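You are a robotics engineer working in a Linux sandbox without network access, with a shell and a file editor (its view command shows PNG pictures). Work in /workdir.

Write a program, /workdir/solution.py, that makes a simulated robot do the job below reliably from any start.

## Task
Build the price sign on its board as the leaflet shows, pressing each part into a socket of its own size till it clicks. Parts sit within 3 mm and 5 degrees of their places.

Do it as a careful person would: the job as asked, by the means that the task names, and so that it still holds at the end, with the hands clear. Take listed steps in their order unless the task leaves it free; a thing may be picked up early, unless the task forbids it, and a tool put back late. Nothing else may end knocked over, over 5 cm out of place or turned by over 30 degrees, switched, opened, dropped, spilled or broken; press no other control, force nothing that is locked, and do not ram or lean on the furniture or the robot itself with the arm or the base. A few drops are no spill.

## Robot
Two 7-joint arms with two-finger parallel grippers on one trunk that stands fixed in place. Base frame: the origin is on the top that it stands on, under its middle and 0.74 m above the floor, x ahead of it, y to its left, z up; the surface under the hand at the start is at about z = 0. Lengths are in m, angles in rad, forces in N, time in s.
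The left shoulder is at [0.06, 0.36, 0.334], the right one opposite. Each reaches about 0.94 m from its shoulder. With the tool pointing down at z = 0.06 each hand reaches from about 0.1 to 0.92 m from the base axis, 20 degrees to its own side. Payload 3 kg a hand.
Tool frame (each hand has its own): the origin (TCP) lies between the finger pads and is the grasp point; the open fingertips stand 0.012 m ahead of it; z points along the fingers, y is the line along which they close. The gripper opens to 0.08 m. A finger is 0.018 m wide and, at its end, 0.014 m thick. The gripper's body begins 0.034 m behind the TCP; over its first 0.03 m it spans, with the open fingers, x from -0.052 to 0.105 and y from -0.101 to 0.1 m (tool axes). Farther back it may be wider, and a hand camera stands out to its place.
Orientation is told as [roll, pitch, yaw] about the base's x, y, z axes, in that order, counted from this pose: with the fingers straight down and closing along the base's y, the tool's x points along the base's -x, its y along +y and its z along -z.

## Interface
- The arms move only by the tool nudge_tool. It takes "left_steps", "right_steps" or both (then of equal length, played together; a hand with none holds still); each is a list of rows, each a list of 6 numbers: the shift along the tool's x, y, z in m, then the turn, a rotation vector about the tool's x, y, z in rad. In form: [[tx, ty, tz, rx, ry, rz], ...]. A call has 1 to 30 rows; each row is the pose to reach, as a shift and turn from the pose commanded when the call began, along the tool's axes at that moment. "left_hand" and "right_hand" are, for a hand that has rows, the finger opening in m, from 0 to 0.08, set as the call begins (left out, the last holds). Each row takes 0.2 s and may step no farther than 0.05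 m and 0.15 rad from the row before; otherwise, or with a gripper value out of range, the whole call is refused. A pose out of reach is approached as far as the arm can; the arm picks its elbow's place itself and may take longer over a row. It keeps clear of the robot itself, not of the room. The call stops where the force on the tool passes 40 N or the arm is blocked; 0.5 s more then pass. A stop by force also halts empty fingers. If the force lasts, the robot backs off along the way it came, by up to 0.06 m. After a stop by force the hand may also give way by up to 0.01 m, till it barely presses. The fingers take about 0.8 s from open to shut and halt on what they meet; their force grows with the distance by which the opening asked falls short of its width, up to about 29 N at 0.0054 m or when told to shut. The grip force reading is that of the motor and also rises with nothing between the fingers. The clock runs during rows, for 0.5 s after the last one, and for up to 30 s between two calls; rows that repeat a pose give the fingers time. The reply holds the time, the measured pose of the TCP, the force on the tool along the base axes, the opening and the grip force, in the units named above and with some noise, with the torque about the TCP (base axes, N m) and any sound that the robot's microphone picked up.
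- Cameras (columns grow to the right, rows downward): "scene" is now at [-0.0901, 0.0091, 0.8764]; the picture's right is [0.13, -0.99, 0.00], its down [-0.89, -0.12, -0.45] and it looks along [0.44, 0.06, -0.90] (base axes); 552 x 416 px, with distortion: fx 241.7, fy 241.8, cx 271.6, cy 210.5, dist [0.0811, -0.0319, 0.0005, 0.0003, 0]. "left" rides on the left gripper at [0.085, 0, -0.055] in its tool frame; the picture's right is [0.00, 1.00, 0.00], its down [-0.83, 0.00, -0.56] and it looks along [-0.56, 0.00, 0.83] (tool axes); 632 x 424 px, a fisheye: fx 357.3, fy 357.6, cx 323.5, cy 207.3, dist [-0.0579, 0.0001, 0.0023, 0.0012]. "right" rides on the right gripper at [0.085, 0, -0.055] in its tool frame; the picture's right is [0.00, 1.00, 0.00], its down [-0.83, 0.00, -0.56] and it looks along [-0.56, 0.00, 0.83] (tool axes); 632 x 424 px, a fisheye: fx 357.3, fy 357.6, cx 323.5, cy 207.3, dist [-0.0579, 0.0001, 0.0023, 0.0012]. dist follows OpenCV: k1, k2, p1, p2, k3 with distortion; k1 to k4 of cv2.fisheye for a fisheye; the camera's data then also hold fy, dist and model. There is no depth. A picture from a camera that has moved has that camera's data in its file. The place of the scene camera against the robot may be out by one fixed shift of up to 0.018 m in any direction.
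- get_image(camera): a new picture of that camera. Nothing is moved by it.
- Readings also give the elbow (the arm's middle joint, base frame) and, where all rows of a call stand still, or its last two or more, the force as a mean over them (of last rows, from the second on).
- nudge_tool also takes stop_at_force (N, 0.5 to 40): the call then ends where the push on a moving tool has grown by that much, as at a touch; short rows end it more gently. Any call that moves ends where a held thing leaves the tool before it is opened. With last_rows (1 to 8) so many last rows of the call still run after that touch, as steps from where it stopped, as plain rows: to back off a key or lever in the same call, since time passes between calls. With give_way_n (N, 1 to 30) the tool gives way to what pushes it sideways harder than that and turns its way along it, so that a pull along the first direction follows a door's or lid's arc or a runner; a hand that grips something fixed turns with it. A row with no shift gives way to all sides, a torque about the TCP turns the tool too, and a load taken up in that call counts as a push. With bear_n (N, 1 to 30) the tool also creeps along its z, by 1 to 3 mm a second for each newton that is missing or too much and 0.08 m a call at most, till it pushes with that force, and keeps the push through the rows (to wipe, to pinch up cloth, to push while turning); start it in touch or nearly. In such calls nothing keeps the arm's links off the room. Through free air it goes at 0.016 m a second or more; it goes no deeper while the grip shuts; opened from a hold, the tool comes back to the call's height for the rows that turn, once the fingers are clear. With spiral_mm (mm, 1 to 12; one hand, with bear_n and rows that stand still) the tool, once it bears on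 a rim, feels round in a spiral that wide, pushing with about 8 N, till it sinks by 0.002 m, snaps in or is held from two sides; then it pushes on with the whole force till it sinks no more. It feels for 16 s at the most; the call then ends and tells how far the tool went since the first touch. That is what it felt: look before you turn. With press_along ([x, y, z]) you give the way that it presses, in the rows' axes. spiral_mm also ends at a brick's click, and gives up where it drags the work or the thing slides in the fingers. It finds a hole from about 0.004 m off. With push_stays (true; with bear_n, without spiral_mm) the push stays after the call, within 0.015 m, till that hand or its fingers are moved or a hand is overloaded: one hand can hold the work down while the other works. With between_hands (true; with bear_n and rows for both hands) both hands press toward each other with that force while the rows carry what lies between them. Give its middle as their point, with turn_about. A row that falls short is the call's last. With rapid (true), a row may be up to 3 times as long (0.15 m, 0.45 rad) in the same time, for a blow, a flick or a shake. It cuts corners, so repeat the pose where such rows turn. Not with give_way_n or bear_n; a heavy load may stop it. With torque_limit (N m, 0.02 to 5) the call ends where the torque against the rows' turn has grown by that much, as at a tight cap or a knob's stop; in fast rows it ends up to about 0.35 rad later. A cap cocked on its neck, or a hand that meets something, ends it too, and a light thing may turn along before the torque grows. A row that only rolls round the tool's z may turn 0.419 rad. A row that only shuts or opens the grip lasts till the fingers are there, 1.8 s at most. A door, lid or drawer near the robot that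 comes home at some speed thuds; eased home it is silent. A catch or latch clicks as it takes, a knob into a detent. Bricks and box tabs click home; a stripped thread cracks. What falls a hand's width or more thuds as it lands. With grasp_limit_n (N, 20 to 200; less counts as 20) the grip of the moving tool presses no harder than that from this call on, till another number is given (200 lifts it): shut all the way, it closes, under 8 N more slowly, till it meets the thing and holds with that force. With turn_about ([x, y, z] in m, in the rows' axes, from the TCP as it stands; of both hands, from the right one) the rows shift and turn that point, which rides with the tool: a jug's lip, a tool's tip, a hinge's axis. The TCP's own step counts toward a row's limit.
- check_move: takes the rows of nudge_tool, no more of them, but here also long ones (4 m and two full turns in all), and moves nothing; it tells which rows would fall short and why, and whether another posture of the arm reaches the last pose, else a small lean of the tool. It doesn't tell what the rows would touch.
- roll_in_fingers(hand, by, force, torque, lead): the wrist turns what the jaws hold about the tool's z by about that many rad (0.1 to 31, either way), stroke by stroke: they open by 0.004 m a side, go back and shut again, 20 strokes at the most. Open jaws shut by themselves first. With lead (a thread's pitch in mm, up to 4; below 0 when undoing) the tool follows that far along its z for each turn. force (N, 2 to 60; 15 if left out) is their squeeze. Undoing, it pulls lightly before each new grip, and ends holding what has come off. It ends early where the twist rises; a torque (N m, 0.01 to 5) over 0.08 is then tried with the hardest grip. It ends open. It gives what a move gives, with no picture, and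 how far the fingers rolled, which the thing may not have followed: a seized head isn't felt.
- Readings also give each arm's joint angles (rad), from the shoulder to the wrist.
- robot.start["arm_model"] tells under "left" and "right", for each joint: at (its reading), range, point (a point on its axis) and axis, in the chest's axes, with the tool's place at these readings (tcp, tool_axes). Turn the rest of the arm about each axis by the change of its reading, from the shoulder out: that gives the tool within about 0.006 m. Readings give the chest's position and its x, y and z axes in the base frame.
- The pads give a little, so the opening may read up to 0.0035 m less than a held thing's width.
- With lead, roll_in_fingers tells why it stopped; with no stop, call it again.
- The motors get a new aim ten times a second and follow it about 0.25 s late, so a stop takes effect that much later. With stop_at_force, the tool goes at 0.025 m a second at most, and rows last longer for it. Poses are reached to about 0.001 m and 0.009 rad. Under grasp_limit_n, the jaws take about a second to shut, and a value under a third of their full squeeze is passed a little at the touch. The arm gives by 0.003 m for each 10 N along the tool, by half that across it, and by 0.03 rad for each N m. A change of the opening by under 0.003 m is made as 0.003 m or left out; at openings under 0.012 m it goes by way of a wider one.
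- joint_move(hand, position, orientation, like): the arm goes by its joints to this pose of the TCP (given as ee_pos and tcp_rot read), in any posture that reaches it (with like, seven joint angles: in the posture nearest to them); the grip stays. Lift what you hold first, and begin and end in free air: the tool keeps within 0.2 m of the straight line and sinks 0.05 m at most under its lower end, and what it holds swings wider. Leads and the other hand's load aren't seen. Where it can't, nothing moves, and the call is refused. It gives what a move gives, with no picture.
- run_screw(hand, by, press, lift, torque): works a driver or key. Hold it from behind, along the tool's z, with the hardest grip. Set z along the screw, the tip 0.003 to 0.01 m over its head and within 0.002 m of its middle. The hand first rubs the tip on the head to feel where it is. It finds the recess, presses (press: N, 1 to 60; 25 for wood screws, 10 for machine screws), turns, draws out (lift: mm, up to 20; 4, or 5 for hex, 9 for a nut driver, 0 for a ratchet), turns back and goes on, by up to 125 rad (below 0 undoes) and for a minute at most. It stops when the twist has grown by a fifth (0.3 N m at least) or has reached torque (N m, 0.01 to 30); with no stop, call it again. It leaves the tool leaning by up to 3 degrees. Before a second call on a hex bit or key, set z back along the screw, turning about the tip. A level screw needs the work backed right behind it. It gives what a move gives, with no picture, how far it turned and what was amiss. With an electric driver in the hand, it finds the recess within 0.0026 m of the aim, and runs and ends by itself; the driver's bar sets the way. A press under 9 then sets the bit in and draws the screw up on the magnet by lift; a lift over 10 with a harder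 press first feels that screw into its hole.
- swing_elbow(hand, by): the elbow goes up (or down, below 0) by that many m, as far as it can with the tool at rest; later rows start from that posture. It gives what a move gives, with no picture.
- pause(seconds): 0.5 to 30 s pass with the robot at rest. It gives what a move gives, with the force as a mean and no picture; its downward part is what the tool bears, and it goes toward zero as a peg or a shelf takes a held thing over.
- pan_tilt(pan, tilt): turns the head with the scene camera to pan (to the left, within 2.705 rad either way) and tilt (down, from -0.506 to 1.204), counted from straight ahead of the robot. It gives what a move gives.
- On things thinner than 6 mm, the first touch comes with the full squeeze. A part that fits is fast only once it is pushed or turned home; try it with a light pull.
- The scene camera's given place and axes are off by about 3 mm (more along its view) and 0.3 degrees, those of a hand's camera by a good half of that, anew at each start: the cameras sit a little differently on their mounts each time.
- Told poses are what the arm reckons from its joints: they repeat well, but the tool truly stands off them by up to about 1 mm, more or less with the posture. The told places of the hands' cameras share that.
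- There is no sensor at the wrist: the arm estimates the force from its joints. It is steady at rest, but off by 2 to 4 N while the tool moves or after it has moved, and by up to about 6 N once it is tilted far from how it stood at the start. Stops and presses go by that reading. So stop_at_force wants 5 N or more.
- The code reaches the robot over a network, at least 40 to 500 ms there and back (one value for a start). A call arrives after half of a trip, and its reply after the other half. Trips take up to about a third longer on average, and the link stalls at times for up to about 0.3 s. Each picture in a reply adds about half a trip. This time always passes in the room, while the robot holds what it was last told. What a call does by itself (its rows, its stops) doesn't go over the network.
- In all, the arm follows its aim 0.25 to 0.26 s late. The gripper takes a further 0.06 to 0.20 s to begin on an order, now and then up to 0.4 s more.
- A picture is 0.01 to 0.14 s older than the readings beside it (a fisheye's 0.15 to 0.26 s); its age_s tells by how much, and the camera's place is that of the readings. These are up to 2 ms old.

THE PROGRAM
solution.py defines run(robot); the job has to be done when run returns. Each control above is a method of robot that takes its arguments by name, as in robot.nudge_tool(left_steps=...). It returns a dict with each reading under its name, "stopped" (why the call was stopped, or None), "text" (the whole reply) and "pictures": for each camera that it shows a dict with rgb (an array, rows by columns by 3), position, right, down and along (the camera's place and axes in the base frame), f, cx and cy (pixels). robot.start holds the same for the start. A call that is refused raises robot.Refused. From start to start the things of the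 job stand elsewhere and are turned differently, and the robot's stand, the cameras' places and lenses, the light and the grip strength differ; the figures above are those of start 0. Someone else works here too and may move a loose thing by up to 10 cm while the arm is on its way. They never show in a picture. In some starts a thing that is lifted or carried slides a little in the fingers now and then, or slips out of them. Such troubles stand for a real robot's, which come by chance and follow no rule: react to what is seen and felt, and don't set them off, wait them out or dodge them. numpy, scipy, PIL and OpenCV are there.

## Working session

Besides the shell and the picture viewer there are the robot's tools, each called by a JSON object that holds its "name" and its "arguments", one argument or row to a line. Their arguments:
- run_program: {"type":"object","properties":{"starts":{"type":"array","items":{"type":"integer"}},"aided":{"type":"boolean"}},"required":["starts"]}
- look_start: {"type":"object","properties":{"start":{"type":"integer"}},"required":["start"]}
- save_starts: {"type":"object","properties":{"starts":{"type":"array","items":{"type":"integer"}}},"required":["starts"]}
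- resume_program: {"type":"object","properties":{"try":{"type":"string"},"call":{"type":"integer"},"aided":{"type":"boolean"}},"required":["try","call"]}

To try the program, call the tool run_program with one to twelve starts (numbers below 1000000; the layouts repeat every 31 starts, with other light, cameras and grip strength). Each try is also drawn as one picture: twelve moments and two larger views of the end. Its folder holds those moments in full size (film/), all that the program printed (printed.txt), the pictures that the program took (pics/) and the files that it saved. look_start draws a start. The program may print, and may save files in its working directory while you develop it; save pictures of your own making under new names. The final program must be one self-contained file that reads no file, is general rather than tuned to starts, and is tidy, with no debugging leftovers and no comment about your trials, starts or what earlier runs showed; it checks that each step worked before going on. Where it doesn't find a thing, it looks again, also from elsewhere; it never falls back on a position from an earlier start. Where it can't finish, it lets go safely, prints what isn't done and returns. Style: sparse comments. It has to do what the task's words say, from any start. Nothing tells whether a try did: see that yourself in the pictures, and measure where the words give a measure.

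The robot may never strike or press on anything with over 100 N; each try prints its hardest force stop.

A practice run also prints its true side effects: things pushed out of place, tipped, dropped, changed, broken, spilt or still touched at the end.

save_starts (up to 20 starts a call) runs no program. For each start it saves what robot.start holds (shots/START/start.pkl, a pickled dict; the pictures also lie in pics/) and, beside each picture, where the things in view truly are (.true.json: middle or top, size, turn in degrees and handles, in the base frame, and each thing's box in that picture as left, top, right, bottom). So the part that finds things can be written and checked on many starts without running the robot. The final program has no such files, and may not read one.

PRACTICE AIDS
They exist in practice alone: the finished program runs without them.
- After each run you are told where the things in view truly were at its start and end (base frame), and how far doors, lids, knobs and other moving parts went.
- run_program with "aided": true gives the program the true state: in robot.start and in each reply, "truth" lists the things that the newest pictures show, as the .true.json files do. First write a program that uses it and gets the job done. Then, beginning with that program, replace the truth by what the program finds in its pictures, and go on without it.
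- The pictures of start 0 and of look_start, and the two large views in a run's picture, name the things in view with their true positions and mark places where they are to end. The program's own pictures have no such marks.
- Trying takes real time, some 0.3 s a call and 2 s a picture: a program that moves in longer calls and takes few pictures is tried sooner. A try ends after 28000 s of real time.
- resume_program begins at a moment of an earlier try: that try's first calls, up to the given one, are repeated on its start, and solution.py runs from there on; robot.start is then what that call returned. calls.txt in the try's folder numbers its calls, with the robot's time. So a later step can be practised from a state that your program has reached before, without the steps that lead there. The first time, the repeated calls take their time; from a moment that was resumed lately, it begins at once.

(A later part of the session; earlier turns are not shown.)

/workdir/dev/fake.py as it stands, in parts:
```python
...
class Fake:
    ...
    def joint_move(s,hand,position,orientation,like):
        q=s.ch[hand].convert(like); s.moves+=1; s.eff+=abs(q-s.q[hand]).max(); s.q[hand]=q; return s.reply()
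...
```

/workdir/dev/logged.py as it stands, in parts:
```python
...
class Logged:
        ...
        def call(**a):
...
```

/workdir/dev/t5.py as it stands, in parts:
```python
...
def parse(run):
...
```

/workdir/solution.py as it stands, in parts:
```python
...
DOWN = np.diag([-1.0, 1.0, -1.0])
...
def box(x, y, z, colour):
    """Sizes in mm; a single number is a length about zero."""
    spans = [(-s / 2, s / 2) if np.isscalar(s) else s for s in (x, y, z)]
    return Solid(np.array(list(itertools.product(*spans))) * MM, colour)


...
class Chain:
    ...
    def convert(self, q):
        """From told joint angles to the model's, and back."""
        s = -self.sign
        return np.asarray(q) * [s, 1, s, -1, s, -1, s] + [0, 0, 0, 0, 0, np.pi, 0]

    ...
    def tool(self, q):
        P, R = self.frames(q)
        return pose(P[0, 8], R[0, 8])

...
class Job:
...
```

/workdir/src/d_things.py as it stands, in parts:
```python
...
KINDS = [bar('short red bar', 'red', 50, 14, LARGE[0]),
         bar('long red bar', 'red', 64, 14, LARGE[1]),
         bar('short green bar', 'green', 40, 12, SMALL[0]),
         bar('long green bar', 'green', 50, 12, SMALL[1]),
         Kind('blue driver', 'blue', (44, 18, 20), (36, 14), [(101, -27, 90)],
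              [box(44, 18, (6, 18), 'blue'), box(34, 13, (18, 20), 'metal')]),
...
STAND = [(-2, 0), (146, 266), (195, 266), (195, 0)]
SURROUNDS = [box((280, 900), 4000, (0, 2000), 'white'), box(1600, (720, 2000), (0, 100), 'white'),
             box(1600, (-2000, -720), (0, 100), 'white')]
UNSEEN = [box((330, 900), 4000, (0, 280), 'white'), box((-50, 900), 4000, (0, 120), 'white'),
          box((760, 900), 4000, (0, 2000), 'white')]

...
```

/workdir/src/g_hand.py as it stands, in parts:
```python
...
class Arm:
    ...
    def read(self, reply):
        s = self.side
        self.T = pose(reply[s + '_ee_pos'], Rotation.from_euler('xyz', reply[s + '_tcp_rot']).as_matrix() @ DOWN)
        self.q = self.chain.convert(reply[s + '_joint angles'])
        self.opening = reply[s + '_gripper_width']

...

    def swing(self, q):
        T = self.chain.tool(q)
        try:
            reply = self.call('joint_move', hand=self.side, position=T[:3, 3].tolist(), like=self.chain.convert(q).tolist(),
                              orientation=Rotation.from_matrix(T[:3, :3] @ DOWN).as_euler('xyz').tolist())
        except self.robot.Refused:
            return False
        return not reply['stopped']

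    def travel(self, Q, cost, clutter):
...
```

```bash
cd /workdir; cat dev/common.py dev/show.py dev/logged.py dev/debug.py dev/fake.py dev/pics.py; cat dev/build.sh; ls runs | tail -20; ls shots | wc -l
```

```text
import pickle,sys,glob,json,time
def use(*names):
    exec(compile(''.join(open(f'/workdir/src/{n}.py').read() for n in names),'src','exec'),globals())
import os
use(*sorted(f[:-3] for f in os.listdir('/workdir/src') if f.endswith('.py')))
np.set_printoptions(precision=2,suppress=True,linewidth=170)
def toolpose(o,side): return pose(o[side+'_ee_pos'],Rotation.from_euler('xyz',o[side+'_tcp_rot']).as_matrix()@DOWN)
def snapview(f):
    o=pickle.load(open(f,'rb')); side=list(o['pictures'])[0]; return View(o['pictures'][side]),o,side
def overlay(v,items,s=3,pad=25,gamma=0.6,whole=False):
    pts=[]
    for shape,T,others in items:
        P,n,c=outline(v,shape,T,others); pts.append(v.project(apply(T,P)))
    pts=np.vstack(pts); lo=np.maximum(pts.min(0)-pad,0).astype(int); hi=np.minimum(pts.max(0)+pad,v.size).astype(int)
    if whole: lo,hi=np.array([0,0]),v.size
    im=(255*(v.rgb[lo[1]:hi[1],lo[0]:hi[0]]/255)**gamma).astype(np.uint8); im=cv2.resize(im,None,fx=s,fy=s,interpolation=cv2.INTER_CUBIC)
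    for p in pts: cv2.circle(im,tuple((((p-lo+0.5)*s-0.5)*16).astype(int)),16,(255,255,0),-1,cv2.LINE_AA,4)
    return im
from mont import mont
def draw(v,solids,s=1.5,im=None,col=(255,0,0)):
    if im is None: im=cv2.resize((255*(v.rgb/255)**0.6).astype(np.uint8),None,fx=s,fy=s,interpolation=cv2.INTER_CUBIC)
    for so in solids:
        for a,b,_,_ in so.edges():
            P=np.linspace(a,b,20); ok=(unit(P-v.eye)@v.T[:3,2])>0.3
            if ok.sum()>1: cv2.polylines(im,[((v.project(P[ok])+0.5)*s).astype(np.int32)],False,col,1)
    return im
def loadview(f):
    d=pickle.load(open(f,'rb')); return View(d['pic'],d['T'])
def surveyview(f):
    d=pickle.load(open(f,'rb')); so=[];B=[]
    for side,q in d['q'].items():
        c=Chain(side); own=side==d['side']; T=d['tool'] if own else c.tool(q)
        so+=[s.moved(T) for s in fingers(0.08)+PALM+([] if own else STALK)]; B.append(np.c_[c.balls(q)[0],RADIUS][FRAME<(6 if own else 8)])
    return View(d['pic'],d['T'],so,np.vstack(B))
def truth(n):
    tr=[]
    for f in glob.glob(f'/workdir/shots/{n%31}/pics/*.true.json'):
        for t in json.load(open(f))['things']:
            if not any(np.allclose(t['centre'],u['centre']) for u in tr): tr.append(t)
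    return tr
def heading(T): return np.arctan2(T[1,0],T[0,0])
def dview(f):
    d=pickle.load(open(f,'rb')); so=[];B=[]
    for side,q in d['q'].items():
        c=Chain(side); own=side==d['side']; T=d['tools'][side]
        so+=[s.moved(T) for s in fingers(d['opening'][side])+PALM+([] if own else STALK)]; B.append(np.c_[c.balls(q)[0],RADIUS][FRAME<(6 if own else 8)])
    return View(d['pic'],d['T'],so,np.vstack(B)),d
def vfile(run,n): return glob.glob(f'/workdir/runs/{run}/v{n:04d}_*.pkl')[0]
def bench_of(d):
    b=Bench(); b.board,b.leaflet=d['board'],d['leaflet']; b.stands=[prism(STAND,'y',(-228,228),'white').moved(b.leaflet)]
    for k,S in d['seated']: b.seat(KINDS[k],[s for s in KINDS[k].sockets if np.allclose(s,S)][0])
    return b
def pp(p): return f'{p.kind.name}/{p.kind.attitude(p.T)} {middle(p) * 1e3} {np.degrees(np.arctan2(p.T[1, 0], p.T[0, 0])):.0f} s={p.score:.2f}'
import sys,re
f=sys.argv[1]; pat=sys.argv[2]; b=int(sys.argv[3]) if len(sys.argv)>3 else 0; a=int(sys.argv[4]) if len(sys.argv)>4 else 0
L=[re.sub(r' +',' ',re.sub(r'stops so far: \d+, the hardest at \d+ N','',l.rstrip())) for l in open(f'/workdir/runs/{f}/log.txt')]
L=[re.sub(r"'orientation': \[[^\]]*\]|'press_along': \[[^\]]*\]|'hand': |'position': |_tool",'',l) for l in L]
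if re.fullmatch(r'\d+-\d+',pat):
    lo,hi=map(int,pat.split('-')); n=0
    for l in L:
        m=re.match(r'(\d+) \[',l); n=int(m[1]) if m else n
        if lo<=n<=hi: print(l[:420])
else:
    last=-9
    for i,l in enumerate(L):
        if re.search(pat,l):
            if i-b>last+1 and (a or b): print('--')
            for j in range(max(i-b,last+1),min(i+a+1,len(L))): print(L[j][:420]); last=j


import pickle, time
np.set_printoptions(precision=2, suppress=True, linewidth=190)
class Logged:
    def __init__(s, robot):
        s.truth = None
        s.r, s.start, s.Refused, s.n, s.t0, s.log = robot, robot.start, robot.Refused, 0, time.time(), open('log.txt', 'w', buffering=1)
    def __getattr__(s, name):
        def call(**a):
            side = a.get('hand') or a.get('camera') or ('left' if 'left_steps' in a else 'right')
            brief = {k: (f'{len(v)} rows to {np.array(v[-1]) * 1e3}' if k.endswith('steps') else np.round(Chain(side).convert(v), 2).tolist() if k == 'like' else np.round(v, 4).tolist() if k in ('position', 'orientation') else v) for k, v in a.items()}
            try: o = getattr(s.r, name)(**a)
            except s.Refused as e:
                print('REFUSED', name, brief, e, file=s.log); raise
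            s.n += 1
            if o.get('truth') is not None: s.truth = o['truth']
            ex = [l for l in o['text'].split('\n') if not l.startswith(('time', 'left_', 'right_', 'chest', 'head', 'left joints', 'right joints', 'taken', 'truth'))]
            more = '' if 'time' not in o or side == 'scene' else f"t={o['time']:.1f} p={np.array(o[side + '_ee_pos']) * 1e3} q={Chain(side).convert(o[side + '_joint angles'])} F={o[side + '_force']} w={o[side + '_gripper_width']} g={o[side + '_finger_force']}"
            print(s.n, f'[{time.time() - s.t0:.0f}]', name, brief, '->', more, o['stopped'] or '', *ex, file=s.log)
            return o
        return call


import traceback
_view, _n = Arm.view, [0]
def LOG(*a): print('   #', *a, file=ROBOT.log)
def view(self):
    v = _view(self); tag = sys._getframe(1).f_code.co_name
    pickle.dump(dict(truth=ROBOT.truth, pic=v.pic, T=v.T, tool=self.T, side=self.side, q={a.side: a.q for a in (self, self.other)},
                     tools={a.side: a.T for a in (self, self.other)}, opening={a.side: a.opening for a in (self, self.other)},
                     load={a.side: a.load and (KINDS.index(a.load.kind), a.load.T) for a in (self, self.other)}, board=JOB.bench.board,
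                     seated=[(KINDS.index(k), S) for k, S in JOB.bench.seated], leaflet=JOB.bench.leaflet), open(f'v{ROBOT.n:04d}_{tag}.pkl', 'wb'))
    return v
import sys
Arm.view = view
def wrap(owner, name, show):
    f = getattr(owner, name) if not isinstance(owner, dict) else owner[name]
    def g(*a, **k):
        t = time.process_time()
        try: r = f(*a, **k)
        except Trouble as e:
            LOG(name, 'TROUBLE', e.args); raise
        s = show(r, *a, **k)
        if s is not None: LOG(name, f'({time.process_time() - t:.1f}s)', s)
        return r
    if isinstance(owner, dict): owner[name] = g
    else: setattr(owner, name, g)
def mm(T): return untwist(T) * 1e3
def pp(p): return f'{p.kind.name}/{p.kind.attitude(p.T)} {middle(p) * 1e3} {np.degrees(np.arctan2(p.T[1, 0], p.T[0, 0])):.0f} s={p.score:.2f}'
wrap(Bench, 'note', lambda r, *a, **k: '; '.join(pp(p) for p in r) + f' | loose {len(a[0].loose)} strays {len(a[0].strays)}')
wrap(Bench, 'find_board', lambda r, b, *a: f'{r} {None if b.board is None else mm(b.board)}')
wrap(Bench, 'fit_board', lambda r, b, v, T, *a, **k: None if 'reaches' in k else f'{r.score:.2f} n={r.count} {mm(inv(T) @ r.T)}')
wrap(globals(), 'locate', lambda r, v, kind, T, *a: f'{r.score:.2f} n={r.count} {mm(inv(T) @ r.T)}')
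wrap(Job, 'choose', lambda r, *a: f'==== {r.arm.side} cost {r.cost:.2f} {pp(r.part)} spot {None if r.spot is None else mm(r.spot)}')
wrap(Job, 'seating_grips', lambda r, j, arm, kind: f'{arm.side} {[round(float(g.cost), 2) for g in r[::2]]}')
wrap(Job, 'meetings', lambda r, *a: f'{r and r.cost.min()}')
wrap(Job, 'proud', lambda r, *a: f'{r if r is None else round(r * 1e3, 2)}')
wrap(Job, 'push', lambda r, j, arm, *a, **k: f'{r}')
wrap(Job, 'mount', lambda r, *a: 'ok')
wrap(Job, 'survey', lambda r, j: f'{[(a.calibrated, mm(inv(LENS) @ a.mount)) for a in j.arms]} leaflet {mm(j.bench.leaflet)} ' + str([len([p for p in j.bench.loose if p.kind is k]) for k in KINDS]))
_init = Job.__init__
def init(self, robot):
    global JOB
    JOB = self; _init(self, robot)
Job.__init__ = init
_run = run
def run(robot):
    global ROBOT
    ROBOT = Logged(robot)
    try: _run(ROBOT)
    except Exception:
        traceback.print_exc(file=ROBOT.log); raise
"""Kinematic stand-in for the robot with perception taken from truth: tests the planning only."""
from common import *
import common
class Refused(Exception): pass
class Fake:
    Refused=Refused
    def __init__(s,start):
        s.ch={a:Chain(a) for a in('left','right')}; s.q={a:s.ch[a].convert(start[a+'_joint angles']) for a in s.ch}; s.w={a:0.08 for a in s.ch}
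        s.start={**start,**s.reply()}; s.moves=0; s.eff=0; s.short=0; s.next_width=None
    def reply(s,**k):
        o=dict(stopped=None,**k)
        for a,c in s.ch.items():
            T=c.tool(s.q[a]); o[a+'_ee_pos']=T[:3,3]; o[a+'_tcp_rot']=Rotation.from_matrix(T[:3,:3]@DOWN).as_euler('xyz'); o[a+'_joint angles']=c.convert(s.q[a]); o[a+'_gripper_width']=s.w[a]
        return o
    def joint_move(s,hand,position,orientation,like):
        q=s.ch[hand].convert(like); s.moves+=1; s.eff+=abs(q-s.q[hand]).max(); s.q[hand]=q; return s.reply()
    def nudge_tool(s,**k):
        a='left' if 'left_steps' in k else 'right'; c=s.ch[a]; T=c.tool(s.q[a])
        for r in k[a+'_steps']:
            assert np.linalg.norm(r[:3])<1
            q=c.follow(s.q[a][None],T@twist(np.array(r)))[0]
            if np.isnan(q).any() or c.margin(q)<0: s.short+=1; break
            s.q[a]=q
        if a+'_hand' in k: s.w[a]=k[a+'_hand'] or s.next_width
        return s.reply(heard='snap' if 'bear_n' in k else None)
def layout(n,rng):
    tr=truth(n); b=[t for t in tr if 'board' in t['name']][0]
    B=pose([*b['centre'][:2],RIM])@spin('z',np.radians(b['yaw'])); parts=[]
    for t in tr:
        for k in KINDS:
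            if k.name==t['name']:
                yaw=t['yaw']-(90 if t['size'][1]>t['size'][0] else 0)
                parts.append(Part(k,pose([*t['centre'][:2],0])@spin('z',np.radians(yaw))@k.rests[0 if t['tilt']>45 else 1],0.9))
    return B,parts
def play(n,B,parts,leaflet,verbose=False):
    start=pickle.load(open(f'/workdir/shots/{n}/start.pkl','rb')); robot=Fake(start); job=Job(robot); b=job.bench
    b.board,b.leaflet,b.loose=B,leaflet,list(parts); b.stands=[prism(STAND,'y',(-228,228),'white').moved(leaflet)]
    world=list(parts); notes=[]
    def note(view,centre,radius):
        seen=[p for p in world if distance(middle(p),centre)<radius]
        for p in seen: b.add(p)
        return seen
    b.note=note; job.check_board=lambda *a:b.board; job.check_load=lambda *a:None; job.proud=lambda *a:0.0; job.search=lambda *a:None; job.examine=lambda *a:None
    for arm in job.arms:
        arm.view=lambda:None
        def grasp(width,arm=arm):
            robot.next_width=width; ok=Arm.grasp(arm,width)
            world[:]=[p for p in world if np.linalg.norm(middle(p)-arm.T[:3,3])>0.035]; return ok
        arm.grasp=grasp
    common.locate=lambda v,k,T,*a:Fit(T,1,100,0)
    sd=job.set_down
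    def set_down(arm,spots):
        k=arm.load.kind; n0=len(b.loose); sd(arm,spots); world.append(b.loose[-1] if b.loose[-1].score==0.4 else [p for p in b.loose if p.score==0.4 and not any(p is w for w in world)][0]); notes.append('D')
    job.set_down=set_down
    ch=job.choose; costs=[]
    def choose(*a):
        p=ch(*a); costs.append(p.cost)
        if verbose: print('  ',p.arm.side,round(p.cost,2),p.part.kind.name,middle(p.part),None if p.spot is None else p.spot[:3,3])
        return p
    job.choose=choose
    common.print=lambda *a:notes.append(a[-1])
    t=time.time()
    for arm in job.arms: arm.rise(0.38-arm.T[2,3])
    for k in KINDS:
        for S in k.sockets[sum(p.kind is k for p in parts):]: b.seat(k,S)
        job.build(k)
    del common.print
    left=[(p.kind.name,middle(p)[:2].round(3).tolist(),round(np.degrees(heading(p.T)))) for p in world]
    from collections import Counter
    print(n,len(parts),'board',B[:2,3],round(np.degrees(heading(B))),f'{time.time()-t:.0f}s moves {robot.moves} eff {robot.eff:.0f} short {robot.short} maxcost {max(costs,default=0):.1f}',dict(Counter(notes)),'LEFT' if left else '',left or '',flush=True)
if __name__=='__main__':
    for n in map(int,sys.argv[1:]):
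        B,parts=layout(n,None); y=np.array([middle(p)[1] for p in parts])
        red=[middle(p) for p in parts]
        cy=np.clip(B[1,3],-9,9) if n not in (12,22,17,25,13) else {12:.603,22:.234,17:0,25:.077,13:.03}[n]
        # slide the leaflet so that no part lies under it
        ys=[c for c in cy+np.array([0]+[s*k*0.01 for k in range(1,30) for s in (1,-1)]) if all(p[0]<0.525 or abs(p[1]-c)>0.255 for p in red)]
        play(n,B,parts,pose([0.538,ys[0],0]),len(sys.argv)==2)
from common import *
ims=[]
for a in sys.argv[1:]:
    if '_' in a: run=a; continue
    v,d=dview(vfile(run,int(a))); im=(255*(v.rgb/255)**0.8).astype(np.uint8).copy(); cv2.putText(im,a,(5,20),0,0.7,(255,255,0),2); ims.append(im)
n=3 if len(ims)>4 else 2
while len(ims)%n: ims.append(ims[0]*0)
cv2.imwrite('/workdir/dev/m0.png',np.vstack([np.hstack(ims[i:i+n]) for i in range(0,len(ims),n)])[...,::-1])
#!/bin/sh
cd /workdir; cat src/*.py "$@" > solution.py
006_start3
007_start3
008_start3
009_start3
010_start3
011_start3
012_start3
013_start3
014_start12
014_start13
014_start17
014_start22
014_start25
014_start3
015_start4
016_start4
017_start28
017_start4
017_start6
018_start28
31
```

View /workdir/start0/pics/000_scene.png

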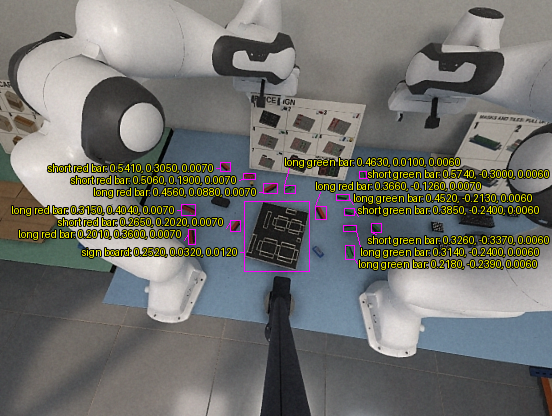

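```bash
cd /workdir; for r in 017_start4 017_start28 017_start6; do echo == $r; python3 dev/show.py $r 'seating_grips|choose|TROUBLE' | tail -24 | cut -c1-220; ls runs/$r | grep pkl | tail -3; done
```

```text
== 017_start4
 # seating_grips (0.0s) left []
 # seating_grips (0.0s) right []
 # choose TROUBLE ('no hand gets at the visor', array([ 0.26, -0.3 , 0.01]))
 # mount TROUBLE ('no hand gets at the visor', array([ 0.26, -0.3 , 0.01]))
 # seating_grips (0.0s) left []
 # seating_grips (0.0s) right []
 # choose TROUBLE ('no hand gets at the visor', array([ 0.26, -0.3 , 0.01]))
 # mount TROUBLE ('no hand gets at the visor', array([ 0.26, -0.3 , 0.01]))
 # seating_grips (0.0s) left []
 # seating_grips (0.0s) right []
 # choose TROUBLE ('no hand gets at the visor', array([ 0.26, -0.3 , 0.01]))
 # mount TROUBLE ('no hand gets at the visor', array([ 0.26, -0.3 , 0.01]))
 # seating_grips (0.0s) left []
 # seating_grips (0.0s) right []
 # choose TROUBLE ('no hand gets at the visor', array([ 0.26, -0.3 , 0.01]))
 # mount TROUBLE ('no hand gets at the visor', array([ 0.26, -0.3 , 0.01]))
 # seating_grips (0.0s) left []
 # seating_grips (0.0s) right []
 # choose TROUBLE ('no hand gets at the visor', array([ 0.26, -0.3 , 0.01]))
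 # mount TROUBLE ('no hand gets at the visor', array([ 0.26, -0.3 , 0.01]))
 # seating_grips (0.0s) left []
 # seating_grips (0.0s) right []
 # choose TROUBLE ('no hand gets at the visor', array([ 0.26, -0.3 , 0.01]))
 # mount TROUBLE ('no hand gets at the visor', array([ 0.26, -0.3 , 0.01]))
v0586_look.pkl
v0588_look.pkl
v0591_look.pkl
== 017_start28
 # seating_grips (0.0s) left [1.95, 1.94]
 # seating_grips (0.0s) right [2.3, 2.66]
 # choose TROUBLE ('no hand gets at the visor', array([0.48, 0.17, 0.01]))
 # mount TROUBLE ('no hand gets at the visor', array([0.48, 0.17, 0.01]))
 # seating_grips (0.1s) left [1.79, 1.94]
 # seating_grips (0.1s) right [2.3, 2.18]
 # choose TROUBLE ('no hand gets at the visor', array([0.48, 0.17, 0.01]))
 # mount TROUBLE ('no hand gets at the visor', array([0.48, 0.17, 0.01]))
 # seating_grips (0.0s) left [0.54]
 # seating_grips (0.0s) right [0.78]
 # choose TROUBLE ('no hand gets at the visor', array([0.48, 0.17, 0.01]))
 # mount TROUBLE ('no hand gets at the visor', array([0.48, 0.17, 0.01]))
 # seating_grips (0.0s) left [0.55]
 # seating_grips (0.0s) right [0.78]
 # choose TROUBLE ('no hand gets at the visor', array([0.48, 0.17, 0.01]))
 # mount TROUBLE ('no hand gets at the visor', array([0.48, 0.17, 0.01]))
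 # seating_grips (0.0s) left [1.78, 1.94]
 # seating_grips (0.0s) right [2.3, 2.18]
 # choose TROUBLE ('no hand gets at the visor', array([0.48, 0.17, 0. ]))
 # mount TROUBLE ('no hand gets at the visor', array([0.48, 0.17, 0. ]))
 # seating_grips (0.0s) left [0.55]
 # seating_grips (0.0s) right [0.78]
 # choose TROUBLE ('no hand gets at the visor', array([0.48, 0.17, 0. ]))
 # mount TROUBLE ('no hand gets at the visor', array([0.48, 0.17, 0. ]))
v0673_look.pkl
v0675_look.pkl
v0677_look.pkl
== 017_start6
 # seating_grips (0.0s) left [1.78, 1.78]
 # seating_grips (0.0s) right [1.72, 2.02]
 # choose TROUBLE ('no hand gets at the visor', array([ 0.08, -0.18, 0.01]))
 # mount TROUBLE ('no hand gets at the visor', array([ 0.08, -0.18, 0.01]))
 # seating_grips (0.0s) left [1.78, 1.78]
 # seating_grips (0.0s) right [1.72, 2.02]
 # choose TROUBLE ('no hand gets at the visor', array([ 0.08, -0.18, 0.01]))
 # mount TROUBLE ('no hand gets at the visor', array([ 0.08, -0.18, 0.01]))
 # seating_grips (0.1s) left [1.78, 1.78]
 # seating_grips (0.0s) right [1.72, 2.02]
 # choose TROUBLE ('no hand gets at the visor', array([ 0.08, -0.18, 0.01]))
 # mount TROUBLE ('no hand gets at the visor', array([ 0.08, -0.18, 0.01]))
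 # seating_grips (0.0s) left [1.78, 1.78]
 # seating_grips (0.0s) right [1.72, 2.02]
 # choose TROUBLE ('no hand gets at the visor', array([ 0.08, -0.18, 0.01]))
 # mount TROUBLE ('no hand gets at the visor', array([ 0.08, -0.18, 0.01]))
 # seating_grips (0.0s) left [1.78, 1.78]
 # seating_grips (0.0s) right [1.72, 2.02]
 # choose TROUBLE ('no hand gets at the visor', array([ 0.08, -0.18, 0.01]))
 # mount TROUBLE ('no hand gets at the visor', array([ 0.08, -0.18, 0.01]))
 # seating_grips (0.0s) left [1.78, 1.78]
 # seating_grips (0.0s) right [1.72, 2.02]
 # choose TROUBLE ('no hand gets at the visor', array([ 0.08, -0.18, 0.01]))
 # mount TROUBLE ('no hand gets at the visor', array([ 0.08, -0.18, 0.01]))
v0682_look.pkl
v0684_look.pkl
v0686_look.pkl
```

```bash
cd /workdir; python3 - <<'E'
import re
def sub(f,a,b):
    s=open(f).read(); assert a in s,(f,a); open(f,'w').write(s.replace(a,b))
sub('src/d_things.py','box((280, 900), 4000','box((208, 900), 4000')
sub('src/d_things.py','box((760, 900), 4000','box((745, 900), 4000')
sub('src/g_hand.py','''    def swing(self, q):
        T = self.chain.tool(q)
        try:
            reply = self.call('joint_move', hand=self.side, position=T[:3, 3].tolist(), like=self.chain.convert(q).tolist(),
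                              orientation=Rotation.from_matrix(T[:3, :3] @ DOWN).as_euler('xyz').tolist())
        except self.robot.Refused:
            return False
        return not reply['stopped']
''','''    def joint_move(self, q):
        T = self.chain.tool(q)
        return self.call('joint_move', hand=self.side, position=T[:3, 3].tolist(), like=self.chain.convert(q).tolist(),
                         orientation=Rotation.from_matrix(T[:3, :3] @ DOWN).as_euler('xyz').tolist())

    def swing(self, q, halvings=3):
        """Go straight to a posture, in shorter steps if the robot refuses, and back again if it meets something."""
        start = self.q
        try:
            if not self.joint_move(q)['stopped']:
                return True
            halvings = 0
            self.joint_move(start)
        except self.robot.Refused:
            pass
        return halvings > 0 and abs(q - start).max() > 0.2 and all(self.swing(v, halvings - 1) for v in ((start + q) / 2, q))
''')
E
cat > dev/survey_only.py <<'E'

def _only(self, kind):
    b = self.bench
    pickle.dump(dict(board=b.board, leaflet=b.leaflet, stands=[s.V for s in b.stands], strays=[s.V for s in b.strays],
                     loose=[(KINDS.index(p.kind), p.T, p.score) for p in b.loose]), open('bench.pkl', 'wb'))
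Job.build = _only
Job.finish = lambda self: None
E
dev/build.sh dev/logged.py dev/debug.py dev/survey_only.py; python3 -c "import ast;ast.parse(open('solution.py').read())"
```

```text
(no output)
```

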